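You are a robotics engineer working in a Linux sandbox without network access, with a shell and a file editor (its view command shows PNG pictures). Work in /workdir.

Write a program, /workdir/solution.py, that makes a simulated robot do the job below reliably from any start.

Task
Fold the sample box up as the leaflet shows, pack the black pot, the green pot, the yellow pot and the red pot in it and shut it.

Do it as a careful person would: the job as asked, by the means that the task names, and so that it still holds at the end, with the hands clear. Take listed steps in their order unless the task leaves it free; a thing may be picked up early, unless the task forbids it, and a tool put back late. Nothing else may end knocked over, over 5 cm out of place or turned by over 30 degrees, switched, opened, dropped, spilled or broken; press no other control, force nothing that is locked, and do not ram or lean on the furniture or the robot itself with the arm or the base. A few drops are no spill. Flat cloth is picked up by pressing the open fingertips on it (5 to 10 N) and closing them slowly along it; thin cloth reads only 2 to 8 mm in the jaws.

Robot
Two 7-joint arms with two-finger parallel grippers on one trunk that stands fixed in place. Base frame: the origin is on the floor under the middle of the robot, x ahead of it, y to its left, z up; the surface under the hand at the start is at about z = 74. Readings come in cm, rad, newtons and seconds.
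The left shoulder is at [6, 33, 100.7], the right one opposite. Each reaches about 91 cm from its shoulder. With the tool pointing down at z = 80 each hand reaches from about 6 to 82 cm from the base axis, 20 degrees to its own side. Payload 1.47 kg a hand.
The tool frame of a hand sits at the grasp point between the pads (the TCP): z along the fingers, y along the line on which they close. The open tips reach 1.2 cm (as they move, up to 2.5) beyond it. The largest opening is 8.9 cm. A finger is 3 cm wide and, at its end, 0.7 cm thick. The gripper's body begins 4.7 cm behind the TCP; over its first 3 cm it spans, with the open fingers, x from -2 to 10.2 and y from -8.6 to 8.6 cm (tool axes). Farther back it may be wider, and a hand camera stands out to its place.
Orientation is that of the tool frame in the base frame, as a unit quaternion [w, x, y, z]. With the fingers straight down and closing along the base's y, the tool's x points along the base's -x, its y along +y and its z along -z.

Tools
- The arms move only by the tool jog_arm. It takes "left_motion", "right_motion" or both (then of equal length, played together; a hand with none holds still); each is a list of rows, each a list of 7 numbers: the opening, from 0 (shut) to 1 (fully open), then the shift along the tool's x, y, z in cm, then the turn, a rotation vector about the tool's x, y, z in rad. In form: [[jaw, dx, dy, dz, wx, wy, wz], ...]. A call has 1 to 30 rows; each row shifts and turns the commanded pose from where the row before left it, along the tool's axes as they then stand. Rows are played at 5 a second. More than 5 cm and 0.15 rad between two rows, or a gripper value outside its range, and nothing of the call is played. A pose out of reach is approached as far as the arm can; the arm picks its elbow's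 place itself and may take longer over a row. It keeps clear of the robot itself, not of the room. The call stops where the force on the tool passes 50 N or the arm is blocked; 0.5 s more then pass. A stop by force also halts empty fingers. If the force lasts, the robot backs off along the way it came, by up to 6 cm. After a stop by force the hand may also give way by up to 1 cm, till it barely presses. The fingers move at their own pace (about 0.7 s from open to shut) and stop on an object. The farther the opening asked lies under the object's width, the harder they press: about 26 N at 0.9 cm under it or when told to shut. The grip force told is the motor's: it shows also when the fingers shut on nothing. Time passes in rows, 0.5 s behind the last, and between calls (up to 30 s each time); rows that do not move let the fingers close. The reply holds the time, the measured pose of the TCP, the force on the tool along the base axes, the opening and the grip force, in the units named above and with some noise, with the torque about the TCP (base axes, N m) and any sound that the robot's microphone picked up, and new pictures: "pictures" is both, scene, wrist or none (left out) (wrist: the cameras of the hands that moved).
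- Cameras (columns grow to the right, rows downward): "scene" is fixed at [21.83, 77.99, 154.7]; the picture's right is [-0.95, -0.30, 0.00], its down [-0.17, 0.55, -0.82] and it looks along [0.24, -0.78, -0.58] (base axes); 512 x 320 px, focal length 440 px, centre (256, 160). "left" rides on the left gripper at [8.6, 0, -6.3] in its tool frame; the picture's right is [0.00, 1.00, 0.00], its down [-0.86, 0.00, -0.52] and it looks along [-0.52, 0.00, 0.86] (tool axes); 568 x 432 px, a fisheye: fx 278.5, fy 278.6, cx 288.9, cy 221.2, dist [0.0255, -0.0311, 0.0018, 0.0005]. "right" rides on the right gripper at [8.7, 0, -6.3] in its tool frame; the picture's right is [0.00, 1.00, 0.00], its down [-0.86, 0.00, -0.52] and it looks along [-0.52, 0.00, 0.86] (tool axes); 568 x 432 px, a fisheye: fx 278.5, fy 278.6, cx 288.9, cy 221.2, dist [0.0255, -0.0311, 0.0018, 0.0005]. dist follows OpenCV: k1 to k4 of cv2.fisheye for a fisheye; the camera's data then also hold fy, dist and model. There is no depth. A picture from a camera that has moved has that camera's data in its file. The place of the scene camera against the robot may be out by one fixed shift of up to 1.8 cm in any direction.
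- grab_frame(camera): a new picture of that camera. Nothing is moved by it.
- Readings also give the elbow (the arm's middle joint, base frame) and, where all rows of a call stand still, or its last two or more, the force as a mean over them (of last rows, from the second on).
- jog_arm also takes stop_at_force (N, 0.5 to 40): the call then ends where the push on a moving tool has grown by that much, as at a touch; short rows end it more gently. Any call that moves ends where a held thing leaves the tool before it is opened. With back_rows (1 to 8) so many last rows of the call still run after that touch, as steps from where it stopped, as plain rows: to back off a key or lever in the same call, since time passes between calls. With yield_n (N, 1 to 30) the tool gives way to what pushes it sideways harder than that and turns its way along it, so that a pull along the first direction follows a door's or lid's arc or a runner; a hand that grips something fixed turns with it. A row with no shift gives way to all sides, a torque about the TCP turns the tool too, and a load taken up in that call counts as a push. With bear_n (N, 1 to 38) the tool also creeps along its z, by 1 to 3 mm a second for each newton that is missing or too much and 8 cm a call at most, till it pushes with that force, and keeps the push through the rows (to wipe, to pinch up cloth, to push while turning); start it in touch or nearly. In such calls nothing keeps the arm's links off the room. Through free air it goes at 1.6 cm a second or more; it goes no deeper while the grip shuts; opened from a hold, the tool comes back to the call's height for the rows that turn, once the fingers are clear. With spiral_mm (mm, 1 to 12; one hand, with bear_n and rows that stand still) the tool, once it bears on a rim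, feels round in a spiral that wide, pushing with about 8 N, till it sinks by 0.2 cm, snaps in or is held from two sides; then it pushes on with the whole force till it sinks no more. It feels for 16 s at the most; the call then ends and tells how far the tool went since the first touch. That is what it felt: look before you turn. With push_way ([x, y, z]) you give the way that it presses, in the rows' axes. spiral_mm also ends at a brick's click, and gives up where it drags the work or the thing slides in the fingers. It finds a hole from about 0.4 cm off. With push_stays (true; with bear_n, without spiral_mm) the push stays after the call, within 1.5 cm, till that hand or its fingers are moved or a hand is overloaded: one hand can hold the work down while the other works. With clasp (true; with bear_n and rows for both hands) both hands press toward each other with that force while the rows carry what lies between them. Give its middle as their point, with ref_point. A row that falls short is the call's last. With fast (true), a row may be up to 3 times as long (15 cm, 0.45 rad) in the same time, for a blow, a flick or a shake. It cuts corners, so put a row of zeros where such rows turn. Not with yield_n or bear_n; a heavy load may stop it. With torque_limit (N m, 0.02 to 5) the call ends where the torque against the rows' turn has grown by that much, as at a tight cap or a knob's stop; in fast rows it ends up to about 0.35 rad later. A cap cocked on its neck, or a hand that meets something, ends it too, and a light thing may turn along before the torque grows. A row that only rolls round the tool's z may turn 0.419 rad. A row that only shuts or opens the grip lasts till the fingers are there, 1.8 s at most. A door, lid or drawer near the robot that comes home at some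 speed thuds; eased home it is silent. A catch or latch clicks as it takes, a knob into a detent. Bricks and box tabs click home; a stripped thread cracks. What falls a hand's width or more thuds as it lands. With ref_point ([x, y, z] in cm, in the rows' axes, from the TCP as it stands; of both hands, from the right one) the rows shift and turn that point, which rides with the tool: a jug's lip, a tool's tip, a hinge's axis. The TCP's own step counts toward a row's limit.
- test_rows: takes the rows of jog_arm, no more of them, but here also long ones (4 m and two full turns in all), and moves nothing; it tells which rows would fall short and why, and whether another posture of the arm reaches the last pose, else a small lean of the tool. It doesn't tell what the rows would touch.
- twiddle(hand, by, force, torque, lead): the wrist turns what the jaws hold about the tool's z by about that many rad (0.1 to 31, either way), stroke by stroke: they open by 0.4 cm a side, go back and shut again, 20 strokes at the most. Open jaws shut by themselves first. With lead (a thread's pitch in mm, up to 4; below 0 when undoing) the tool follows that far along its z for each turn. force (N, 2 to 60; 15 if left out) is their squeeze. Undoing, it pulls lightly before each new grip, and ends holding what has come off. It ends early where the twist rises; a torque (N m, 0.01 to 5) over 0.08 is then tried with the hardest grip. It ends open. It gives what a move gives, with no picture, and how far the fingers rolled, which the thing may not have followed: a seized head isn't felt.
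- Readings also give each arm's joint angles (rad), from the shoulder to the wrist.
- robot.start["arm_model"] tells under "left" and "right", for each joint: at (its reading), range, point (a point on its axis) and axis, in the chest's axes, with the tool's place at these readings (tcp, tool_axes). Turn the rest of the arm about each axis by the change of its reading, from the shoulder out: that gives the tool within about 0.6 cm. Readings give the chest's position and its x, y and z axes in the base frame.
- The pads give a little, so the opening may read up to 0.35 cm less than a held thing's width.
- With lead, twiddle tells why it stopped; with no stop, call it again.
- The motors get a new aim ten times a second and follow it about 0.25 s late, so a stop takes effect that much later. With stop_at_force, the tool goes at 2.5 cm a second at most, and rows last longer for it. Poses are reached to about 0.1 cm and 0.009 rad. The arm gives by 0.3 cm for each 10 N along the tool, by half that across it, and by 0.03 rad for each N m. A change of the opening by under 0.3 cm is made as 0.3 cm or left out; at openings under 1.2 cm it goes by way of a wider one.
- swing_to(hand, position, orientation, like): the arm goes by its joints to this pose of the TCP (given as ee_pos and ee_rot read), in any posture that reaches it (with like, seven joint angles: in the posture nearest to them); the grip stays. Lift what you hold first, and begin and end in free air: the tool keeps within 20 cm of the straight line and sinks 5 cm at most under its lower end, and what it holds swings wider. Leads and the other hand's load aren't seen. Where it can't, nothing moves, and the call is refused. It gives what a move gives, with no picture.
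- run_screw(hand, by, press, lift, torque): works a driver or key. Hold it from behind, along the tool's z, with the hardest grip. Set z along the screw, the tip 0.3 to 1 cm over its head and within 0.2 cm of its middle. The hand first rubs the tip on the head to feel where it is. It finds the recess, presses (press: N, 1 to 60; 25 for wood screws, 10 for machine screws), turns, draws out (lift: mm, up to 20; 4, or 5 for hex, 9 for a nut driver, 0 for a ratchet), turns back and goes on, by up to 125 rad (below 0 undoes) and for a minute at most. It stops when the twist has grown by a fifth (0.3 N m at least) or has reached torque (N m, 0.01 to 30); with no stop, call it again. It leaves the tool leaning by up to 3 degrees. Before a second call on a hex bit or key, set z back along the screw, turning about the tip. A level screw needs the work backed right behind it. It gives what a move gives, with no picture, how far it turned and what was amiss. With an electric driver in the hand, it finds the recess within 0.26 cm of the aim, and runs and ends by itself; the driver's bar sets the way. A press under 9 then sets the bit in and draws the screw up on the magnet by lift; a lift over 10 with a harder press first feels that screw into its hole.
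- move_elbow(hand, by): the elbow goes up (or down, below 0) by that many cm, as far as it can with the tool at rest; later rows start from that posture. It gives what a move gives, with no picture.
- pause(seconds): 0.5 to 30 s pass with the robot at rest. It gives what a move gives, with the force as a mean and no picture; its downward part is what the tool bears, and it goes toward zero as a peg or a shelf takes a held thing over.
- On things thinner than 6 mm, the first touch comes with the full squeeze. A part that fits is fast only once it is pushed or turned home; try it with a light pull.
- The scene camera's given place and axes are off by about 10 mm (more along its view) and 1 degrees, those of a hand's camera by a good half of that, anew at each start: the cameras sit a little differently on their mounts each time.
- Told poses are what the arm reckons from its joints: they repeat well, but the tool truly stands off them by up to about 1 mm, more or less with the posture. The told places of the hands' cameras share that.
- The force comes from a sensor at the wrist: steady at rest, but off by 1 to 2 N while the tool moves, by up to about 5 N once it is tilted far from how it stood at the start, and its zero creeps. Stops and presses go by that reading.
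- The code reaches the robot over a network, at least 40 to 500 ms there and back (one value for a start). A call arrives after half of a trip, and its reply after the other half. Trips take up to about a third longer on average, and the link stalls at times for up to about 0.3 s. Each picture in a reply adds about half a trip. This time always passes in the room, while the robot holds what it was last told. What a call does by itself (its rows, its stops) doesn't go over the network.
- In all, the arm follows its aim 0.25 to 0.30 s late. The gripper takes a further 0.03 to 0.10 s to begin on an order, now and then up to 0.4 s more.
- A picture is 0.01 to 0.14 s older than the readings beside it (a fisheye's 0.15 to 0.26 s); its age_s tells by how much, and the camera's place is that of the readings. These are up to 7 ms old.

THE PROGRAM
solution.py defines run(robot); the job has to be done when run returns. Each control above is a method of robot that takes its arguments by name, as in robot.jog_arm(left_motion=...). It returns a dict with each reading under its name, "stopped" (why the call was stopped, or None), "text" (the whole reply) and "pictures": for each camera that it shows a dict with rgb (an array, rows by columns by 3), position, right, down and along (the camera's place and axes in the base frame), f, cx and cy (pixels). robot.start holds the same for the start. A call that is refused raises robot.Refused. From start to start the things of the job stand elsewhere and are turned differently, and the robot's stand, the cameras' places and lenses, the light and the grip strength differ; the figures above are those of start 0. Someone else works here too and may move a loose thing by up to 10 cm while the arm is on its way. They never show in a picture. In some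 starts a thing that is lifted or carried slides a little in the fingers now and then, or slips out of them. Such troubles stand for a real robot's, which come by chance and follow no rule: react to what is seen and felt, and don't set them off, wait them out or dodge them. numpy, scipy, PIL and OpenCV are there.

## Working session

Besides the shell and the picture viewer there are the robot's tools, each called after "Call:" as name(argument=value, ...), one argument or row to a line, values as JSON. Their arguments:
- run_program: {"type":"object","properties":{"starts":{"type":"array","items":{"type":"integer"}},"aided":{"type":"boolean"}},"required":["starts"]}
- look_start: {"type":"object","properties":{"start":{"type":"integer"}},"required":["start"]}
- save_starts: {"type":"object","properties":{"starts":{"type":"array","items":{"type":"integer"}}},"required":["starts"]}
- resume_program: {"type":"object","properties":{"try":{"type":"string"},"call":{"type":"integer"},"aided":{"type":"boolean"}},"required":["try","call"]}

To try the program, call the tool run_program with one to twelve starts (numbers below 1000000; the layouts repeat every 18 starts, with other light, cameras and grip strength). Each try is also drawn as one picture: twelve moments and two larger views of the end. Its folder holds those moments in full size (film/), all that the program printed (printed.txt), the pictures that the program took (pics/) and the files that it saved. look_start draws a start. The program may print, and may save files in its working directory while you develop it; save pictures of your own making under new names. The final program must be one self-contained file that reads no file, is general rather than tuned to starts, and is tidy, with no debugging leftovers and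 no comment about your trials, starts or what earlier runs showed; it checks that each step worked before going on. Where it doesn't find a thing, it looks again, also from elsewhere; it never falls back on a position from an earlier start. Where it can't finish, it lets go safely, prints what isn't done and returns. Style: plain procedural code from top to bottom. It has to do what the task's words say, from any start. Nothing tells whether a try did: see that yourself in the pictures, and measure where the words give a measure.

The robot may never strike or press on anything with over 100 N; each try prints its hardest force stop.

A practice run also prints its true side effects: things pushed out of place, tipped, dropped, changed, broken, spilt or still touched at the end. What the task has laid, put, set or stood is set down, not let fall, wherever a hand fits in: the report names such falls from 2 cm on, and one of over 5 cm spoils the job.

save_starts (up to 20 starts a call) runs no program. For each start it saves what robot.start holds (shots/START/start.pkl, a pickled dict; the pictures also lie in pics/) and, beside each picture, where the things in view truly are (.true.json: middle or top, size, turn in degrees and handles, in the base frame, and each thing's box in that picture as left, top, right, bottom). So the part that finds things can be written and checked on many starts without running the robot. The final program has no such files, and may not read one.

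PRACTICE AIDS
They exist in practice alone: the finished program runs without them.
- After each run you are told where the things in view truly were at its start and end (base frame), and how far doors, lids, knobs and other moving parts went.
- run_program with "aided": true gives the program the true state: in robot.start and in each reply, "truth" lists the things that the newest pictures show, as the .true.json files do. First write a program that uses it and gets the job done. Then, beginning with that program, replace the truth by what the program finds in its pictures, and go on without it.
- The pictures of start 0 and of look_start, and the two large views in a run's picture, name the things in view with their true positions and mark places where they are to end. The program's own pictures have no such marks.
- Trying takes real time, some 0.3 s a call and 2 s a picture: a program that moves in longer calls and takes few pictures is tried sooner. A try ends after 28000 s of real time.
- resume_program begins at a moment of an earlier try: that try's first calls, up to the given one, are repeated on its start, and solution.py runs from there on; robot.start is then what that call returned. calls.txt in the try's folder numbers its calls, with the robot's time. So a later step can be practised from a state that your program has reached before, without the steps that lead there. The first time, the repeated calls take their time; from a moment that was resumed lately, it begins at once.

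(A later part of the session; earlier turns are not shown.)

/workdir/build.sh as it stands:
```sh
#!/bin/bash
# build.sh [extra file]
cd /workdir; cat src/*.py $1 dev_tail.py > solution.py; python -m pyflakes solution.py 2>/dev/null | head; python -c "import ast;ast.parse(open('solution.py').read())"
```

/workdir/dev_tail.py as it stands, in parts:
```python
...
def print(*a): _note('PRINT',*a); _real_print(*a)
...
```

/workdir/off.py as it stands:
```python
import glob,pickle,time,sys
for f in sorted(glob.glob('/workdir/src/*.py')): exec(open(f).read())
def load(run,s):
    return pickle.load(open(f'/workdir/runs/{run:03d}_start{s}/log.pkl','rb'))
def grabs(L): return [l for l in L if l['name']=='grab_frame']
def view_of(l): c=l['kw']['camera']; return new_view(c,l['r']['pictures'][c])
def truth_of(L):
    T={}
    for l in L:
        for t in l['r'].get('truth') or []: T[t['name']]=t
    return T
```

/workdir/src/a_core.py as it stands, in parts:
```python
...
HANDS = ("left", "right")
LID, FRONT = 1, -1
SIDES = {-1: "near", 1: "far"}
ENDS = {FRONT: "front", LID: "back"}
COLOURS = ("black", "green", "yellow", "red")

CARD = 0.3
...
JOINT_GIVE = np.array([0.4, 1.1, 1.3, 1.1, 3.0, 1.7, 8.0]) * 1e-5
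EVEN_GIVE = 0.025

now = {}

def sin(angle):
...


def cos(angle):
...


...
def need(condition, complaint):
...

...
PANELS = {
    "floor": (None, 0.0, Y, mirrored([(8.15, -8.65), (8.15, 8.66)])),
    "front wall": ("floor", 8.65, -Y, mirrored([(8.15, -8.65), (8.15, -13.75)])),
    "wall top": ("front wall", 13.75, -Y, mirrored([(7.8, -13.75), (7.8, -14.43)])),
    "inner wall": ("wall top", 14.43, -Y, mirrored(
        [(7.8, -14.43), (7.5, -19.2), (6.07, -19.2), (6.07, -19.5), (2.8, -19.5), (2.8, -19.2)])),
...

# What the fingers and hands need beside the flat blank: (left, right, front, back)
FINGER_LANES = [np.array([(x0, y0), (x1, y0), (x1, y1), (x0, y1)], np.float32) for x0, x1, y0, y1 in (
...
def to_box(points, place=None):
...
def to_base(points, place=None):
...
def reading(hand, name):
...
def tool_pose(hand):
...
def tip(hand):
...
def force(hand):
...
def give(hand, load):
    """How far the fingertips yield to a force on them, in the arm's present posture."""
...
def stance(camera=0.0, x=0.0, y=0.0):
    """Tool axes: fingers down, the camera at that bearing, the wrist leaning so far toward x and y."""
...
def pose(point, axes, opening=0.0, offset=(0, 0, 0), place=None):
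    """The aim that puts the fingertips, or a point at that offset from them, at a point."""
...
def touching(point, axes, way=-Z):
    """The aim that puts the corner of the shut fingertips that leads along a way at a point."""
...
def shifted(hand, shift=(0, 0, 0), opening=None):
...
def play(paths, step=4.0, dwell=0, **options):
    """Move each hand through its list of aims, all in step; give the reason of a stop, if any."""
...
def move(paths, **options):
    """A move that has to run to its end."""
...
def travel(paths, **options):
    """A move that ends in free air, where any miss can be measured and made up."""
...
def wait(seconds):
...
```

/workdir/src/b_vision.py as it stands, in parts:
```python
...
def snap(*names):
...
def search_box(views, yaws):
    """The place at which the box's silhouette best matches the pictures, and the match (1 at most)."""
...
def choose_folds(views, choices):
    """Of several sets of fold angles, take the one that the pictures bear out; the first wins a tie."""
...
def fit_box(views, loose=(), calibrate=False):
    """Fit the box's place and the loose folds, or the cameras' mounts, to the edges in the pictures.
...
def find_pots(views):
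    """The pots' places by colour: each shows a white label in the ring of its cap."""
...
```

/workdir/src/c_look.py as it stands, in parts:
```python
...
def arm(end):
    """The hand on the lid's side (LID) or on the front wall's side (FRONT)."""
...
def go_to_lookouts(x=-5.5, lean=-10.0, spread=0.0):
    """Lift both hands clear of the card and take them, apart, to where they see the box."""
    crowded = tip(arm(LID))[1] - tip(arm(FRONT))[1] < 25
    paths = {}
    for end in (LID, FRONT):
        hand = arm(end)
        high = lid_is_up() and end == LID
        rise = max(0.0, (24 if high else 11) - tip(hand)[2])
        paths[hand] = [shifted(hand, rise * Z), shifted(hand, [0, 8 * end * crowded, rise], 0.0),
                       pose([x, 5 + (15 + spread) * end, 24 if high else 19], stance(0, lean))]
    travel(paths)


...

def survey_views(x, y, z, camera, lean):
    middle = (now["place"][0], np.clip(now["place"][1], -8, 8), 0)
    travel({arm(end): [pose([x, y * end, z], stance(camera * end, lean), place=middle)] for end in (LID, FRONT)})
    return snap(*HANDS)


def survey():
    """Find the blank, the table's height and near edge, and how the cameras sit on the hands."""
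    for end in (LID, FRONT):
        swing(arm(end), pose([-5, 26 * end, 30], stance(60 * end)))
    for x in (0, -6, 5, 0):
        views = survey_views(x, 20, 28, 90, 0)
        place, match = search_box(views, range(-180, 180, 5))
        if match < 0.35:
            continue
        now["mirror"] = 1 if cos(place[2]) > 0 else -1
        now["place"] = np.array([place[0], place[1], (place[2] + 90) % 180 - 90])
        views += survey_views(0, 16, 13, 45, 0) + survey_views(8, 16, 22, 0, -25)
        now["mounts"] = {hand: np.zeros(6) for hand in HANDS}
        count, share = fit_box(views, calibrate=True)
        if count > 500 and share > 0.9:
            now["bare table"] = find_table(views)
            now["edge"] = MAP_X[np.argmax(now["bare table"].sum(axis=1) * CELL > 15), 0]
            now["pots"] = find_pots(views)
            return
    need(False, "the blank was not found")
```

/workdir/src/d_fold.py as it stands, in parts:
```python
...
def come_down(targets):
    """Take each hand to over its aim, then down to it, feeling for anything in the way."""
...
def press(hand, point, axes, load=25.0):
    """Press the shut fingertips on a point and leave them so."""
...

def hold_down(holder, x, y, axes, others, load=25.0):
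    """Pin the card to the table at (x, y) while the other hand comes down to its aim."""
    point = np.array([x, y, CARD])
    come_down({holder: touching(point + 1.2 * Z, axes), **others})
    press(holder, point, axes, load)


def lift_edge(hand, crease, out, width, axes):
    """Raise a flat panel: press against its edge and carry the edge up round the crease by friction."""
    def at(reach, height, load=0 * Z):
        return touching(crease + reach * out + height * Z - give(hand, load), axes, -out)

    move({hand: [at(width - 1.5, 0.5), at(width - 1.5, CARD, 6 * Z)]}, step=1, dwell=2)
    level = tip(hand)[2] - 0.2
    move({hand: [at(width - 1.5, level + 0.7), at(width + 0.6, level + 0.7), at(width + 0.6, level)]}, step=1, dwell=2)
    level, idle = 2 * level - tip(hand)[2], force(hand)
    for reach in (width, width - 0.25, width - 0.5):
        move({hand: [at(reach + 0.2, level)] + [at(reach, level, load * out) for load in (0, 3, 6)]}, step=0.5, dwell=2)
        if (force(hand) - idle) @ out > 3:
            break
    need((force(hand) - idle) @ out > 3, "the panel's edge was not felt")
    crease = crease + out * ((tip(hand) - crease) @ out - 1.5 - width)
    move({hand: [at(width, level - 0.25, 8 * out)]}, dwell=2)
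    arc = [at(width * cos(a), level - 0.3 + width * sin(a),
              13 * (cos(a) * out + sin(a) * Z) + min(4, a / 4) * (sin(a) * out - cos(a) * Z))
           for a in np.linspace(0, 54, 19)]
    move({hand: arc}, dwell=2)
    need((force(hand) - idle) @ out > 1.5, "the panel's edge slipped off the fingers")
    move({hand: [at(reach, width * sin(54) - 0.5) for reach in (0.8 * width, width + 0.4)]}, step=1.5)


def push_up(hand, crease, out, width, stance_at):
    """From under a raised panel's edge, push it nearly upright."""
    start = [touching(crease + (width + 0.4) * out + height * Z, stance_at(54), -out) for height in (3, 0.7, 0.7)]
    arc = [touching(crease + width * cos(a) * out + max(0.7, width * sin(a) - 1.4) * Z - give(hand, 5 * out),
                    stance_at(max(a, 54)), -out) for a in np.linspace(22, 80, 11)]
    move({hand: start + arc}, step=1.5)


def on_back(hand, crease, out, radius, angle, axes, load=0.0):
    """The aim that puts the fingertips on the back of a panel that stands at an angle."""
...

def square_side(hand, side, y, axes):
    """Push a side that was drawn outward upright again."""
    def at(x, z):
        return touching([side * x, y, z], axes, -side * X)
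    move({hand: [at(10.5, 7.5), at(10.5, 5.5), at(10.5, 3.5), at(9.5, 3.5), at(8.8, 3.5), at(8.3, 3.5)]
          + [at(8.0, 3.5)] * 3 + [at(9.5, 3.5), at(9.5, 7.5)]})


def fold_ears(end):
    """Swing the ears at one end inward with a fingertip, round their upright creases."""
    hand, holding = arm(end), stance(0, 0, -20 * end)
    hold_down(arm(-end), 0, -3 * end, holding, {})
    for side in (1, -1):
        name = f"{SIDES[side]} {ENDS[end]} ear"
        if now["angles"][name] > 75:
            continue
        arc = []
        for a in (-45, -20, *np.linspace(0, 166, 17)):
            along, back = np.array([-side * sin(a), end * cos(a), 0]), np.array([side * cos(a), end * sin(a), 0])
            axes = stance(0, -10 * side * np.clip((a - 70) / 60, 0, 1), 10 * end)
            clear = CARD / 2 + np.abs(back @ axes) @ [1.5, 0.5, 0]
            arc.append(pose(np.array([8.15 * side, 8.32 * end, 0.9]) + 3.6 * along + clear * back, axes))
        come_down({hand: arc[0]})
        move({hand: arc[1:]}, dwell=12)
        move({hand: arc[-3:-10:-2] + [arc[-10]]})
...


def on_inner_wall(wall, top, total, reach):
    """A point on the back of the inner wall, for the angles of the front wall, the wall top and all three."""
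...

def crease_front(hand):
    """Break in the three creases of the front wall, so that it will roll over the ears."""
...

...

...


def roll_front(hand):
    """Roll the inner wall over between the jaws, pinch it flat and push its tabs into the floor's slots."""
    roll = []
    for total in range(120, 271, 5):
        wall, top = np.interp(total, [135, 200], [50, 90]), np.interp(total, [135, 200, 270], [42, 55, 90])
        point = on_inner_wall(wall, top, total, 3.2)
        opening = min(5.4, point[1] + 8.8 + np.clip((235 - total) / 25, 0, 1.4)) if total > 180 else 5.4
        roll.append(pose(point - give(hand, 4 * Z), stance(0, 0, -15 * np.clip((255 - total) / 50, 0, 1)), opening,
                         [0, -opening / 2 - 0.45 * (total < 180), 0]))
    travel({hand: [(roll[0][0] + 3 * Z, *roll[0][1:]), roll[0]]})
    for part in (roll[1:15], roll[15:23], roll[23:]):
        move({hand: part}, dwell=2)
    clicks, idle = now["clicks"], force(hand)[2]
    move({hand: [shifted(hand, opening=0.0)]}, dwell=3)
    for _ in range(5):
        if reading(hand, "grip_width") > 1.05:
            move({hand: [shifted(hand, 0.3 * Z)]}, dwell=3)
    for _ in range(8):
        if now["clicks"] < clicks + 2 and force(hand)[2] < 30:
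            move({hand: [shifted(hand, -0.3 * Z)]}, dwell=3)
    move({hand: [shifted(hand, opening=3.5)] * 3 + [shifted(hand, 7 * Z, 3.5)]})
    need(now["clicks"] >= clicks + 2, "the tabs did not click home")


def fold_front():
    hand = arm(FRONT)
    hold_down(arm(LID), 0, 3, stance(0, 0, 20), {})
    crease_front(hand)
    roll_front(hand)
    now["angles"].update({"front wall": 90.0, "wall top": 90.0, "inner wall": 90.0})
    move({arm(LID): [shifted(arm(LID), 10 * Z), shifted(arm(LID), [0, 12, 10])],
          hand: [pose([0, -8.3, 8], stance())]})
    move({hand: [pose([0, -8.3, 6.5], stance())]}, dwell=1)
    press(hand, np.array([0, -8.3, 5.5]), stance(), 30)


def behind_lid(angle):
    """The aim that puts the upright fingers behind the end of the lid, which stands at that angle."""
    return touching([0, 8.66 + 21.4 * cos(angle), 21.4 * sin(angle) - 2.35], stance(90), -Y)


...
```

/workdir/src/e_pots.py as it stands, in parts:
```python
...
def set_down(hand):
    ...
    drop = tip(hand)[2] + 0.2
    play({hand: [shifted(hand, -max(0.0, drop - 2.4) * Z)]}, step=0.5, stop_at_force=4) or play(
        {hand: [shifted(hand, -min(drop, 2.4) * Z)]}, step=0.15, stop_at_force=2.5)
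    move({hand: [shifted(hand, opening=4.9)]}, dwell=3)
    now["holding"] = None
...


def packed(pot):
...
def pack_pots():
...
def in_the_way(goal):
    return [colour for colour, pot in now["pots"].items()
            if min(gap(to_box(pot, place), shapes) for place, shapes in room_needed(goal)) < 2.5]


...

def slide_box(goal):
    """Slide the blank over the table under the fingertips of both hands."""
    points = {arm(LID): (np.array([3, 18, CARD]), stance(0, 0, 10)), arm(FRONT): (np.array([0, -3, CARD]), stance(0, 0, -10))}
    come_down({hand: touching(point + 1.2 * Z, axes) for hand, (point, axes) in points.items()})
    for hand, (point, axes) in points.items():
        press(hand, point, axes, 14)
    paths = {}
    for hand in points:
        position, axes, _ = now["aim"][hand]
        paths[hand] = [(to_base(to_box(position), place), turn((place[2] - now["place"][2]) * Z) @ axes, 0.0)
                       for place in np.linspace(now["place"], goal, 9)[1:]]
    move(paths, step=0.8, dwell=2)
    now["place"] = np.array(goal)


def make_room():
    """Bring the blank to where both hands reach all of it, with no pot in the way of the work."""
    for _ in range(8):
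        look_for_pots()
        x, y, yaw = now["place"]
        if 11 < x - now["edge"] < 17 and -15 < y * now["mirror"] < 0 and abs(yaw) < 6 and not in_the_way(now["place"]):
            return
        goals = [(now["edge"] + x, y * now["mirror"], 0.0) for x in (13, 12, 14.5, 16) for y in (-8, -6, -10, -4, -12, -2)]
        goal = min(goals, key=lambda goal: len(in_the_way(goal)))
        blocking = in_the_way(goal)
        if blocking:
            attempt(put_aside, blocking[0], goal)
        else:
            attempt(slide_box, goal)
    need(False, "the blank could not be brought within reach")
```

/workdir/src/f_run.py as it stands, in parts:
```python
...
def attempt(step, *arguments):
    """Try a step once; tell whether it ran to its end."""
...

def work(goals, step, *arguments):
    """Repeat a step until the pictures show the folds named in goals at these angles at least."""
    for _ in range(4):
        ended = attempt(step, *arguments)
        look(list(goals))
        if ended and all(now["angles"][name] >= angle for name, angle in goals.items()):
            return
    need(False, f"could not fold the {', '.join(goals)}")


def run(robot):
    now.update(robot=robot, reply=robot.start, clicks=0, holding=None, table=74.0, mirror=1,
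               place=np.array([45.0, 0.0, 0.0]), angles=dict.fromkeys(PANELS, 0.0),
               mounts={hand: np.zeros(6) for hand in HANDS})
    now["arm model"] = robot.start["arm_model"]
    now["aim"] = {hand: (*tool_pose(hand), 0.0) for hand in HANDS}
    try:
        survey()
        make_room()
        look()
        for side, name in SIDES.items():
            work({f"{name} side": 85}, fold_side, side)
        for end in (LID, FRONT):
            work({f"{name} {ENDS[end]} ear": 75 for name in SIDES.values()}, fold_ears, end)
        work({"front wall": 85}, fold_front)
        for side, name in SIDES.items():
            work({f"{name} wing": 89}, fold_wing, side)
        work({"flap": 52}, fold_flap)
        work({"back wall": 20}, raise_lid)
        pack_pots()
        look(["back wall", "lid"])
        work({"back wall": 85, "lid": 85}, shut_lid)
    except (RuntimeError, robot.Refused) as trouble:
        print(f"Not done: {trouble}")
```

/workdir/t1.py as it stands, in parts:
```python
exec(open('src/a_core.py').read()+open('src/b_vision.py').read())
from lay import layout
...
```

```bash
cd /workdir; cp -r src src_v1; python - <<'EOF'
import re
p='src/d_fold.py'; s=open(p).read()

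a=s.index('def hold_down'); b=s.index('def square_side')
s=s[:a]+'''def hold_down(holder, x, y, axes, others, load=25.0):
    """Pin the card to the table at (x, y) while the other hand comes down to its aim."""
    point = np.array([x, y, CARD])
    come_down({holder: touching(point + 1.2 * Z, axes), **others})
    press(holder, point, axes, load)


def hold_floor(end):
    """Pin the floor with the hand of that end, leaning out of the other hand's way."""
    hold_down(arm(end), 0, 4 * end, stance(90 * end, 0, 20 * end), {}, 30)


def feel_edge(hand, crease, out, width, axes):
    """Feel for a flat panel's top and its edge; give the crease's place as the fingers find it."""
    def at(reach, height, load=0 * Z):
        return touching(crease + reach * out + height * Z - give(hand, load), axes, -out)

    move({hand: [at(width - 1.5, 0.5), at(width - 1.5, CARD, 6 * Z)]}, step=1, dwell=2)
    top = tip(hand)[2]
    for level in (top - 0.13, top - 0.03, top - 0.23):
        over = [shifted(hand, 0.3 * out + 0.8 * Z), at(width + 0.7, top + 0.6), at(width + 0.7, level)]
        move({hand: over}, step=1, dwell=2)
        level, idle = 2 * level - tip(hand)[2], force(hand)
        move({hand: [at(width + 0.2, level)] + [at(width - 0.2, level, load * out) for load in (0, 3, 6)]},
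             step=0.5, dwell=2)
        miss = (tip(hand) - crease) @ out - 1.5 - width
        if (force(hand) - idle) @ out > 3 and abs(miss) < 0.35:
            return crease + miss * out + (top - CARD) * Z, idle
    need(False, "the panel's edge was not felt")


def lift_edge(hand, crease, out, width, axes):
    """Raise a flat panel: press against its edge and carry the edge up round the crease by friction."""
    def at(reach, height, load=0 * Z):
        return touching(felt + reach * out + height * Z - give(hand, load), axes, -out)

    for _ in range(3):
        felt, idle = feel_edge(hand, crease, out, width, axes)
        move({hand: [at(width, 0.1)] + [at(width, 0, 8 * Z)] * 3 + [at(width, 0, EDGE_PUSH * out + 3 * Z)]}, dwell=2)
        extra = give(hand, np.clip(EDGE_PUSH - (force(hand) - idle) @ out, -6, 10) * out) @ out
        arc = [at(width * cos(a) - extra * max(0, 1 - a / 54), width * sin(a) - 0.2,
                  (EDGE_PUSH - a / 10) * (cos(a) * out + sin(a) * Z) + min(4, a / 4) * (sin(a) * out - cos(a) * Z))
               for a in (0, 0, *range(2, 36, 2), *range(36, 55, 3))]
        move({hand: arc}, dwell=2)
        raised = (force(hand) - idle) @ out > 1.5
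        move({hand: [at(reach, width * sin(54) - 0.5) for reach in (0.8 * width, width + 0.5)]}, step=1.5)
        if raised:
            return
    need(False, "the panel's edge slipped off the fingers")


def push_up(hand, crease, out, width, axes):
    """From under a raised panel's edge, push it nearly upright."""
    start = [touching(crease + (width + 0.5) * out + height * Z, axes, -out) for height in (3, 0.7, 0.7)]
    arc = [touching(crease + width * cos(a) * out + max(0.7, width * sin(a) - 1.4) * Z - give(hand, 5 * out),
                    axes, -out) for a in np.linspace(22, 80, 11)]
    move({hand: start + arc}, step=1.5)


def on_back(hand, crease, out, radius, angle, axes, load=0.0):
    """The aim that puts the fingertips on the back of a panel that stands at an angle."""
    along, back = cos(angle) * out + sin(angle) * Z, sin(angle) * out - cos(angle) * Z
    return touching(crease + CARD / 2 * (Z + back) + radius * along - give(hand, load * back), axes, -back)


def fold_panel(name, end, holding, stance_at, lift_y, push_y, beyond, seconds):
    """Fold a panel so far beyond its place that it springs back to it, while the other hand holds the card."""
    hand = arm(end)
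    _, distance, out, outline = PANELS[name]
    width = (np.array(outline) @ out[:2]).max() - distance
    lifted, pushed, radius = distance * out + lift_y * Y, distance * out + push_y * Y, 0.71 * width
    if now["angles"][name] < 14:
        start = touching(lifted + (width - 1.5) * out + 2.2 * Z, stance_at(0), -out)
        hold_down(arm(-end), *holding, {hand: start}, 35)
        lift_edge(hand, lifted, out, width, stance_at(0))
        now["angles"][name] = 24.0
    else:
        hold_down(arm(-end), *holding, {hand: touching(pushed + (width + 0.7) * out + 3 * Z, stance_at(80), -out)}, 35)
    push_up(hand, pushed, out, width, stance_at(80))
    arc = np.linspace(90, beyond, 13)
    loads = 5 + 0.3 * np.maximum(arc - 130, 0) * name.endswith("side")
    move({hand: [on_back(hand, pushed, out, radius, a, stance_at(a), load) for a, load in zip(arc, loads)]}, dwell=2)
    now["angles"][name] = 0.64 * (beyond - 17)
    wait(seconds)
    move({hand: [on_back(hand, pushed, out, radius, a, stance_at(a)) for a in np.arange(beyond - 20, 55, -20)]})


def fold_inward(name, side, end, middle, aside, beyond, seconds):
    """Fold a near or far panel; the two hands keep to their own sides of its middle."""
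    def stance_at(angle):
        return stance(0, side * np.interp(angle, [80, 120], [0, 10]), 17 * end * (angle > 0))

    x, axes = (7, stance(0, 10, -20 * end)) if side < 0 else (-3, stance(90 * end, 0, -15 * end))
    fold_panel(name, end, (x, middle - 2 * end, axes), stance_at, middle, middle + aside * end, beyond, seconds)


def fold_side(side):
    name = f"{SIDES[side]} side"
    again = now["angles"][name] > 75
    fold_inward(name, side, FRONT, 0, 6, 149 if again else 147, 30 if again else 20)
    now["angles"][name] = 87.0


def fold_wing(side):
    fold_inward(f"{SIDES[side]} wing", side, LID, 23, 3.5, 162, 3)


def fold_flap():
    """The flap is left springy, so that it will bear on the front wall and keep the lid shut."""
    fold_panel("flap", LID, (0, 20, stance(0, 0, -20)), lambda angle: stance(90), 0, 0, 120, 0.5)


'''+s[b:]

s=s.replace('''    hand, holding = arm(end), stance(0, 0, -20 * end)
    hold_down(arm(-end), 0, -3 * end, holding, {})
''','''    hand = arm(end)
    hold_floor(-end)
''')

a=s.index('def crease_front'); b=s.index('def roll_front')
s=s[:a]+'''def front_stands_at(*angles):
    now["angles"].update(zip(FRONT_PANELS, angles))


def at_front(hand, y, z, load=(0, 0, 0)):
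    return touching(np.array([0, y, z]) - give(hand, np.array(load, float)), stance(-90), Y)


def raise_front(hand):
    """Lift the inner wall and push it over, so that it draws the front wall up."""
    if now["angles"]["inner wall"] < 14:
        come_down({hand: at_front(hand, -17.6, 2.2)})
        lift_edge(hand, -14.15 * Y, -Y, 5.05, stance(-90))
        front_stands_at(0, 3, 21)
    else:
        come_down({hand: at_front(hand, -19.8, 3)})
    arc = []
    for total in range(20, 189, 8):
        wall, top = np.interp(total, [50, 90, 165], [0, 32, 90]), np.interp(total, [20, 60], [0, 12])
        _, y, z = on_inner_wall(wall, top, total, 4.72 if total < 90 else 3.2) - 1.5 * Z * (total < 90)
        arc.append(at_front(hand, y, max(0.7, z), (0, -4 * sin(total) - 2 * (total < 50), 4 * max(0, -cos(total)))))
    move({hand: [at_front(hand, -19.6, 0.7)] * 2}, step=1.5)
    move({hand: arc}, dwell=2)
    front_stands_at(47, 11, 30)
    move({hand: [arc[-4], arc[-7], arc[-10], at_front(hand, -15, 8)]}, step=2)


def iron_front(hand):
    """Stand the front wall against the ears and press its narrow top down on them, to break in that crease."""
    come_down({hand: at_front(hand, -15, 2.5)})
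    upright = [(-8.8 - 5.8 * cos(a), 5.95 * sin(a) - 1.6) for a in range(42, 91, 8)] + [(-8.8, z) for z in (5, 5.7, 6.4)]
    move({hand: [at_front(hand, y, z, -4 * Y) for y, z in upright]}, dwell=2)
    for angles in ((0, 10, 20, 30, 45), (55, 65, 75, 85, 90)):
        loads = [np.interp(a, [0, 20, 90], [8, 18, 28]) * (sin(0.85 * a) * Z - cos(0.85 * a) * Y) for a in angles]
        move({hand: [at_front(hand, -8.65 + 1.2 * sin(a), max(5.4, 5.25 + 1.2 * cos(a)), load)
                     for a, load in zip(angles, loads)]}, dwell=3)
    front_stands_at(51, 47, 30)
    move({hand: [at_front(hand, y, z) for y, z in ((-7.8, 6.5), (-9.5, 8), (-12, 10), (-12, 11))]}, step=1)


'''+s[b:]
s=s.replace('''    clicks, idle = now["clicks"], force(hand)[2]
''','''    front_stands_at(65, 60, 60)
    clicks, idle = now["clicks"], force(hand)[2]
''').replace('force(hand)[2] < 30:','force(hand)[2] - idle < 30:')
a=s.index('def fold_front'); b=s.index('def behind_lid')
s=s[:a]+'''def fold_front():
    hand = arm(FRONT)
    hold_floor(LID)
    if now["angles"]["front wall"] < 30:
        raise_front(hand)
    if now["angles"]["wall top"] < 35:
        iron_front(hand)
    roll_front(hand)
    front_stands_at(90, 90, 90)
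    move({arm(LID): [shifted(arm(LID), 10 * Z), shifted(arm(LID), [0, 12, 10])],
          hand: [pose([0, -8.3, 8], stance())]})
    move({hand: [pose([0, -8.3, 6.5], stance())]}, dwell=1)
    press(hand, np.array([0, -8.3, 5.5]), stance(), 30)


'''+s[b:]
open(p,'w').write(s)

p='src/a_core.py'; s=open(p).read()
s=s.replace('''COLOURS = (''','''FRONT_PANELS = ("front wall", "wall top", "inner wall")
COLOURS = (''').replace('''EVEN_GIVE = 0.025
''','''EVEN_GIVE = 0.025
EDGE_PUSH = 17.0
''').replace('''# What the fingers and hands need beside the flat blank: (left, right, front, back)''','''# Patches of table beside the flat blank that the fingers and the hands need.''')
open(p,'w').write(s)
EOF
grep -n "def locate" -A 22 src/c_look.py | head -5; cat > t9.py <<'EOF'
exec(open('off.py').read())
L=load(40,6); G=grabs(L)
def tr(l):
    T={t['name']:t for t in l['r']['truth']}; return T
for i in range(12,len(G),2):
    now.update(G[i]['now']); views=[view_of(G[i]),view_of(G[i+1])]
    T={**tr(G[i]),**tr(G[i+1])}
    loose=[n for n,a in now['angles'].items() if (a>10 and not (n in FRONT_PANELS and now['angles']['inner wall']>85)) or (n.endswith('ear') and now['angles'][PANELS[n][0]]>10)]
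    q=fit_box(views,loose)
    print(G[i]['n'],q[0],round(q[1],2),now['place'].round(2),' '.join(f"{''.join(w[0] for w in n.split())}={v:.0f}" for n,v in now['angles'].items() if n in loose))
    print('     ',T['sample box']['centre'],T['sample box']['yaw'],{n[11:]:round(t['now']) for n,t in T.items() if abs(t.get('now',0))>1})
EOF
python t9.py
```

```text
27:def locate(views, loose=()):
28-    """Bring the box's place and the loose folds up to date; tell whether the pictures bear them out."""
29-    place, _ = search_box(views, now["place"][2] + np.arange(-30, 31, 5))
30-    before = now["place"]
31-    if np.abs((place - before) / [2, 2, 7]).max() > 1:
33 436 1.0 [43.25  0.1  -0.11] 
      [43.3, 0.0, 74.2] 0.0 {}
45 437 1.0 [43.31  0.11 -0.07] 
      [43.4, 0.0, 74.1] 0.0 {}
57 429 0.99 [43.36  0.09 -0.09] 
      [43.4, 0.0, 74.1] 0.0 {'left side': 6}
68 432 1.0 [43.44  0.12 -0.05] 
      [43.5, 0.0, 74.1] 0.0 {'left side': 7}
84 528 1.0 [ 4.354e+01  1.100e-01 -1.000e-02] ns=86 nfe=-10 nbe=-10
      [43.6, 0.0, 74.1] 0.0 {'left front ear': -10, 'left back ear': -10, 'left side': 86}
101 539 0.99 [43.14  0.23 -0.27] ns=80 nfe=-10 nbe=-10 fs=86 ffe=-10 fbe=-10
      [43.2, 0.1, 74.1] 0.0 {'left front ear': -10, 'left back ear': -10, 'left side': 80, 'right front ear': -10}
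111 472 0.94 [42.58  0.36 -0.69] ns=75 nfe=-10 nbe=-10 fs=95 ffe=10 fbe=-16
      [42.7, 0.3, 74.1] -1.0 {'left front ear': -10, 'left back ear': -10, 'left side': 75, 'right front ear': -43}
129 485 0.97 [42.45  0.46  0.23] ns=85 nfe=-10 nbe=91 fs=92 ffe=13 fbe=88
      [42.5, 0.3, 74.1] 0.0 {'left front ear': -10, 'left side': 85, 'left back ear': 97, 'right back ear': 86}
149 516 0.96 [42.45  0.46  0.18] ns=87 nfe=93 nbe=96 fs=92 ffe=91 fbe=87
      [42.5, 0.3, 74.2] 0.0 {'left front ear': 94, 'left side': 87, 'right front ear': 91, 'left back ear': 97}
187 540 0.86 [42.43  0.51  0.19] ns=89 nfe=100 nbe=95 fs=91 ffe=89 fbe=87
      [42.5, 0.4, 74.2] 0.0 {'wall top': 87, 'left front ear': 90, 'front wall': 89, 'inner wall': 92, 'left side': 89, 'right front ear': 90, 'left back ear': 97}
203 582 0.95 [42.44  0.62 -0.14] ns=88 nw=93 nfe=100 nbe=97 fs=91 ffe=93 fbe=88
      [42.5, 0.4, 74.2] 0.0 {'wall top': 87, 'left front ear': 90, 'left lid wing': 94, 'front wall': 90, 'inner wall': 92, 'left side': 89, 'right front ear': 90, 'left back ear': 97}
215 582 0.94 [42.5   0.62  0.88] ns=88 nw=85 nfe=100 nbe=97 fs=92 ffe=86 fbe=88
      [42.5, 0.5, 74.2] 1.0 {'wall top': 87, 'left front ear': 90, 'left lid wing': 86, 'front wall': 90, 'inner wall': 92, 'left side': 89, 'right front ear': 90, 'left back ear': 97}
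218 494 0.91 [42.49  0.61  0.89] ns=88 nw=85 nfe=100 nbe=96 fs=91 ffe=93 fbe=88
      [42.5, 0.5, 74.2] 1.0 {'wall top': 87, 'left front ear': 90, 'inner wall': 92, 'front wall': 90, 'left lid wing': 86, 'left side': 89, 'right front ear': 90, 'left back ear': 97}
221 493 0.96 [42.49  0.59  0.89] ns=88 nw=85 nfe=100 nbe=95 fs=91 ffe=92 fbe=88
      [42.5, 0.5, 74.2] 1.0 {'wall top': 87, 'left lid wing': 86, 'left front ear': 90, 'front wall': 90, 'inner wall': 92, 'left side': 89, 'right front ear': 90, 'left back ear': 97}
```

```bash
cd /workdir; python - <<'EOF'
import json,glob,pickle
for d in sorted(glob.glob('shots/*'),key=lambda d:int(d.split('/')[1])):
    T=json.load(open(d+'/pics/000_scene.true.json'))['things']; b=[t for t in T if t['name']=='sample box']
    S=pickle.load(open(d+'/start.pkl','rb'))
    print(d,b[0]['foot_top_z'] if b else None,S['chest position'],S['left_ee_pos'],S['right_ee_pos'],[(t['name'][0],*t['centre'][:2]) for t in T if t['name'].endswith(' pot') and 'goal' not in t['name']])
EOF
```

```text
shots/0 [74.0, 74.3] [0.0, -0.0, 100.7] [37.58, 11.0, 106.7] [48.12, -39.44, 101.21] [('b', 66.4, -24.6), ('g', 64.5, 5.4), ('y', 66.0, -0.9), ('r', 62.6, -13.9)]
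shots/1 [74.0, 74.3] [-0.01, -0.0, 100.71] [43.51, 15.8, 104.29] [46.46, -24.66, 101.83] [('b', 54.8, -4.4), ('g', 50.2, 19.9), ('y', 55.1, 7.9), ('r', 54.4, -12.2)]
shots/2 [74.0, 74.3] [0.02, 0.01, 100.69] [38.52, 7.09, 105.59] [45.33, -31.7, 103.3] [('b', 69.9, -6.7), ('g', 63.2, -4.7), ('y', 64.3, -19.2), ('r', 73.7, -26.8)]
shots/3 [74.0, 74.3] [-0.0, 0.0, 100.69] [40.1, 23.08, 107.44] [42.56, -18.01, 105.64] [('b', 55.9, 1.4), ('g', 58.6, 11.6), ('y', 54.5, 21.3), ('r', 58.2, -12.2)]
shots/4 [74.0, 74.3] [-0.01, 0.02, 100.7] [44.63, 12.18, 103.65] [42.06, -32.88, 103.41] [('b', 57.5, 8.1), ('g', 49.9, -28.2), ('y', 56.9, -6.9), ('r', 57.3, -14.6)]
shots/5 [74.0, 74.3] [-0.01, 0.0, 100.69] [44.67, 12.15, 99.51] [38.25, -26.03, 107.5] [('b', 58.7, -27.6), ('g', 63.7, -5.5), ('y', 67.7, -15.5), ('r', 63.7, 9.7)]
shots/6 [74.0, 74.3] [0.0, -0.01, 100.72] [37.4, 11.57, 107.31] [42.4, -18.55, 104.36] [('b', 64.6, 12.4), ('g', 66.7, -5.2), ('y', 63.0, -26.1), ('r', 66.8, -14.3)]
shots/7 [74.0, 74.3] [-0.0, 0.0, 100.71] [38.16, 8.84, 106.04] [42.83, -26.77, 102.37] [('b', 58.4, -6.6), ('g', 60.9, 0.4), ('y', 58.0, 14.6), ('r', 61.5, -19.0)]
shots/8 [74.0, 74.3] [-0.01, 0.01, 100.7] [46.31, 21.28, 106.33] [44.18, -13.88, 102.33] [('b', 71.9, 27.8), ('g', 72.4, 18.6), ('y', 70.5, 11.5), ('r', 72.0, -6.2)]
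shots/9 [74.0, 74.3] [-0.01, -0.01, 100.7] [43.38, 16.21, 102.07] [42.83, -17.56, 100.22] [('b', 65.4, 15.4), ('g', 57.2, 31.3), ('y', 64.9, 4.4), ('r', 67.0, -8.9)]
shots/10 [74.0, 74.3] [-0.02, -0.0, 100.68] [40.26, 22.84, 106.11] [43.59, -15.42, 106.98] [('b', 67.5, 26.3), ('g', 66.8, 17.1), ('y', 66.2, -0.7), ('r', 65.8, -12.4)]
shots/11 [74.0, 74.3] [-0.01, 0.01, 100.71] [49.67, 19.93, 98.11] [43.02, -26.46, 99.62] [('b', 63.3, -2.4), ('g', 56.6, 14.0), ('y', 59.6, 5.0), ('r', 56.8, -26.5)]
shots/12 [74.0, 74.3] [-0.01, 0.0, 100.69] [37.61, 11.05, 108.03] [41.76, -29.89, 102.37] [('b', 61.7, 2.3), ('g', 59.2, 19.3), ('y', 63.2, -13.3), ('r', 58.0, -23.8)]
shots/13 [74.0, 74.3] [0.0, -0.01, 100.69] [48.47, 19.59, 97.81] [43.88, -27.36, 104.12] [('b', 43.8, 9.2), ('g', 50.7, 16.6), ('y', 57.4, -2.9), ('r', 56.7, -14.2)]
shots/14 [74.0, 74.3] [-0.0, -0.01, 100.69] [44.38, 13.1, 104.44] [49.77, -25.59, 100.53] [('b', 69.9, 11.7), ('g', 70.6, 4.1), ('y', 74.0, -8.3), ('r', 71.5, -14.5)]
shots/15 [74.0, 74.3] [0.02, -0.0, 100.7] [50.49, 38.12, 100.51] [38.39, -7.68, 107.51] [('b', 56.6, 15.7), ('g', 62.5, 5.8), ('y', 63.5, 27.3), ('r', 59.7, -6.1)]
shots/16 [74.0, 74.3] [-0.01, 0.0, 100.69] [44.46, 12.85, 97.91] [40.74, -22.0, 108.15] [('b', 65.7, 23.7), ('g', 69.6, 4.1), ('y', 73.1, -9.9), ('r', 76.0, -18.0)]
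shots/17 [74.0, 74.3] [-0.0, -0.02, 100.69] [43.66, 15.57, 103.87] [43.06, -16.83, 101.09] [('b', 51.6, 14.6), ('g', 66.6, -2.3), ('y', 47.0, 28.6), ('r', 65.7, -13.6)]
```

```bash
cd /workdir; python - <<'EOF'
p='src/c_look.py'; s=open(p).read()
a=s.index('def locate'); b=s.index('def survey_views')
s=s[:a]+'''def unsettled():
    """The folds that may have sprung or been pushed since the last look."""
    angles = now["angles"]
    locked = angles["inner wall"] > 85
    return [name for name, (parent, *_) in PANELS.items()
            if parent and max(angles[name], angles[parent]) > 10
            and not (locked and (name in FRONT_PANELS or name.endswith("front ear")))]


def locate(views, doubtful=()):
    """Bring the places of box and pots and the folds up to date; tell whether the pictures bear them out."""
    before = now["place"], dict(now["angles"])
    place, _ = search_box(views, now["place"][2] + np.arange(-40, 41, 5))
    if np.abs((place - now["place"]) / [1.2, 1.2, 6]).max() > 1:
        now["place"] = place
    for name in doubtful:
        angles = range(-40 if name.endswith("ear") else 0, 101, 10)
        choose_folds(views, [{name: angle} for angle in (now["angles"][name], *angles)])
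    count, share = fit_box(views, list(dict.fromkeys([*doubtful, *unsettled()])))
    if count < 100 or share < 0.7:
        now["place"], now["angles"] = before
        return False
    now["seen"] = find_pots(views)
    now["pots"].update(now["seen"])
    return True


def look(doubtful=()):
    for x, spread, names in ((-5.5, 0, doubtful), (-3, -3, [*doubtful, *unsettled()]), (-8, 4, unsettled())):
        go_to_lookouts(x, spread=spread)
        if locate(snap(*HANDS), names):
            return
    need(False, "the box was not found")


def look_for_pots():
    missing = set(COLOURS)
    for x, spread in ((8, 0), (3, 10), (8, -3), (-2, 0), (8, 16)):
        go_to_lookouts(x, -25, spread)
        if locate(snap(*HANDS)):
            missing -= set(now["seen"])
        if not missing:
            return
    need(False, f"these pots were not found: {', '.join(missing)}")


def feel_table():
    """Take the table's height from a touch on the floor of the blank."""
    hand = arm(FRONT)
    travel({hand: [pose([0, -4, 15], stance()), pose([0, -4, 3], stance())]})
    need(play({hand: [pose([0, -4, -3], stance())]}, step=0.25, stop_at_force=4), "the table was not felt")
    now["table"] += tip(hand)[2] - CARD
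    travel({hand: [shifted(hand, 15 * Z)]})


'''+s[b:]
s=s.replace('''        views += survey_views(0, 16, 13, 45, 0) + survey_views(8, 16, 22, 0, -25)
''','''        views += survey_views(8, 16, 22, 0, -25)
        feel_table()
        views += survey_views(0, 16, 13, 45, 0)
''')
open(p,'w').write(s)

p='src/d_fold.py'; s=open(p).read()
a=s.index('def roll_front'); b=s.index('def behind_lid')
s=s[:a]+'''def roll_front(hand):
    """Roll the inner wall over between the open jaws, until it hangs inside the ears."""
    roll = []
    for total in range(120, 271, 5):
        wall, top = np.interp(total, [135, 200], [50, 90]), np.interp(total, [135, 200, 270], [42, 55, 90])
        point = on_inner_wall(wall, top, total, 3.2)
        opening = min(5.4, point[1] + 8.8 + np.clip((235 - total) / 25, 0, 1.4)) if total > 180 else 5.4
        roll.append(pose(point - give(hand, 4 * Z), stance(0, 0, -15 * np.clip((255 - total) / 50, 0, 1)), opening,
                         [0, -opening / 2 - 0.45 * (total < 180), 0]))
    if now["angles"]["front wall"] > 80:
        come_down({hand: (*roll[-1][:2], 4.0)})
        return
    travel({hand: [(roll[0][0] + 3 * Z, *roll[0][1:]), roll[0]]})
    front_stands_at(65, 60, 60)
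    for part in (roll[1:15], roll[15:23], roll[23:]):
        move({hand: part}, dwell=2)


def lock_front(hand):
    """Pinch the doubled wall flat and push its tabs into the floor's slots; tell whether it was flat."""
    idle = force(hand)[2]
    move({hand: [shifted(hand, opening=0.0)]}, dwell=3)
    for _ in range(5):
        if reading(hand, "grip_width") > 1.05:
            move({hand: [shifted(hand, 0.3 * Z)]}, dwell=3)
    for _ in range(8):
        if now["clicks"] < 2 and force(hand)[2] - idle < 30:
            move({hand: [shifted(hand, -0.3 * Z)]}, dwell=3)
    flat = reading(hand, "grip_width") < 1.1
    move({hand: [shifted(hand, opening=3.5)] * 3 + [shifted(hand, 7 * Z, 3.5)]})
    need(flat or now["clicks"], "the inner wall did not come flat")
    move({arm(LID): [shifted(arm(LID), 10 * Z), shifted(arm(LID), [0, 12, 10])], hand: [pose([0, -8.3, 8], stance())]})
    move({hand: [pose([0, -8.3, 6.5], stance())]}, dwell=1)
    press(hand, np.array([0, -8.3, 5.5]), stance(), 30)


def fold_front():
    hand, standing = arm(FRONT), now["angles"]["front wall"] > 80
    hold_floor(LID)
    if now["angles"]["front wall"] < 30:
        raise_front(hand)
    if now["angles"]["wall top"] < 35:
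        iron_front(hand)
    roll_front(hand)
    lock_front(hand)
    need(now["clicks"] >= 2 or standing, "the tabs did not click home")
    front_stands_at(90, 90, 90)


'''+s[b:]
s=s.replace('''push its tabs into the floor's slots; tell whether it was flat."""''','''push its tabs into the floor's slots."""''')
s=s.replace('''for a in (-45, -20, *np.linspace(0, 166, 17)):''','''for a in (min(-45, now["angles"][name] - 33), -20, *np.linspace(0, 166, 17)):''')
open(p,'w').write(s)

p='src/e_pots.py'; s=open(p).read()
a=s.index('def slide_box')
s=s[:a]+'''def slide_box(goal):
    """Take the box by its standing near side and slide it over the table."""
    hand, grip = arm(FRONT), np.array([-8.15 - 3.5 * cos(now["angles"]["near side"]), 0, 2.5])
    park = np.array([-2, 26, 24])
    travel({arm(LID): [pose(park, stance(0, -10))]})
    come_down({hand: pose(grip, stance(90), 3.5)})
    move({hand: [pose(grip, stance(90))]}, dwell=3)
    need(reading(hand, "grip_width") > 0.1, "the near side was not caught")
    places = np.linspace(now["place"], goal, 9)
    move({hand: [pose(grip + 0.1 * Z, stance(90), place=place) for place in places],
          arm(LID): [pose(park, stance(0, -10), place=place) for place in places]}, step=1.2, dwell=2)
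    now["pots"] = {colour: to_base(to_box(pot), goal) if packed(pot) else pot for colour, pot in now["pots"].items()}
    now["place"] = np.array(goal)
    move({hand: [shifted(hand, opening=3.5)]}, dwell=3)


def well_placed():
    x, y, yaw = now["place"]
    return 11 < x - now["edge"] < 17 and -13 < y * now["mirror"] < 1 and abs(yaw) < 7 and not in_the_way(now["place"])


def make_room():
    """Bring the box to where both hands reach all of it, with no pot in the way of the work."""
    goals = [(now["edge"] + x, y * now["mirror"], 0.0) for x in (13, 14.5, 16) for y in (-6, -4, -8, -2, -10)]
    for _ in range(8):
        look_for_pots()
        if well_placed():
            return
        goal = min(goals, key=lambda goal: len(in_the_way(goal)))
        blocking = in_the_way(goal)
        if blocking:
            attempt(put_aside, blocking[0], goal)
        else:
            attempt(slide_box, goal)
    need(False, "the box could not be brought within reach")
'''
s=s.replace('''    return [colour for colour, pot in now["pots"].items()
            if min(''','''    return [colour for colour, pot in now["pots"].items()
            if not packed(pot) and min(''')
s=s.replace('''    play({hand: [shifted(hand, -max(0.0, drop - 2.4) * Z)]}, step=0.5, stop_at_force=4) or play(
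        {hand: [shifted(hand, -min(drop, 2.4) * Z)]}, step=0.15, stop_at_force=2.5)
''','''    if not play({hand: [shifted(hand, -max(0.0, drop - 2.4) * Z)]}, step=0.5, stop_at_force=4):
        play({hand: [shifted(hand, -min(drop, 2.4) * Z)]}, step=0.15, stop_at_force=2.5)
''')
open(p,'w').write(s)

p='src/f_run.py'; s=open(p).read()
a=s.index('def work')
s=s[:a]+'''def work(goals, step, *arguments):
    """Repeat a step until the pictures show the folds named in goals at about these angles."""
    for tries in range(5):
        if now["angles"]["near side"] > 70 and not well_placed():
            make_room()
        attempt(step, *arguments)
        look(list(goals))
        if all(now["angles"][name] >= angle - 1.5 * tries for name, angle in goals.items()):
            return
    need(False, f"could not fold the {', '.join(goals)}")


def run(robot):
    now.update(robot=robot, reply=robot.start, clicks=0, holding=None, table=74.0, mirror=1,
               place=np.array([45.0, 0.0, 0.0]), angles=dict.fromkeys(PANELS, 0.0),
               mounts={hand: np.zeros(6) for hand in HANDS})
    now["arm model"] = robot.start["arm_model"]
    now["aim"] = {hand: (*tool_pose(hand), 0.0) for hand in HANDS}
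    try:
        survey()
        look()
        for side, name in SIDES.items():
            work({f"{name} side": 84.5}, fold_side, side)
        for end in (LID, FRONT):
            work({f"{name} {ENDS[end]} ear": 75 for name in SIDES.values()}, fold_ears, end)
        work({"front wall": 85, "inner wall": 85}, fold_front)
        for side, name in SIDES.items():
            work({f"{name} wing": 89}, fold_wing, side)
        work({"flap": 52}, fold_flap)
        work({"back wall": 20}, raise_lid)
        pack_pots()
        look(["back wall", "lid"])
        work({"back wall": 85, "lid": 85}, shut_lid)
    except (RuntimeError, robot.Refused) as trouble:
        print(f"Not done: {trouble}")
'''
open(p,'w').write(s)
EOF
./build.sh; grep -n "ear" src/d_fold.py | head -20
```

```text
72:    """From under a raised panel's edge, push it nearly upright."""
108:    """Fold a near or far panel; the two hands keep to their own sides of its middle."""
128:    """The flap is left springy, so that it will bear on the front wall and keep the lid shut."""
140:def fold_ears(end):
141:    """Swing the ears at one end inward with a fingertip, round their upright creases."""
145:        name = f"{SIDES[side]} {ENDS[end]} ear"
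152:            clear = CARD / 2 + np.abs(back @ axes) @ [1.5, 0.5, 0]
153:            arc.append(pose(np.array([8.15 * side, 8.32 * end, 0.9]) + 3.6 * along + clear * back, axes))
199:    """Stand the front wall against the ears and press its narrow top down on them, to break in that crease."""
212:    """Roll the inner wall over between the open jaws, until it hangs inside the ears."""
```

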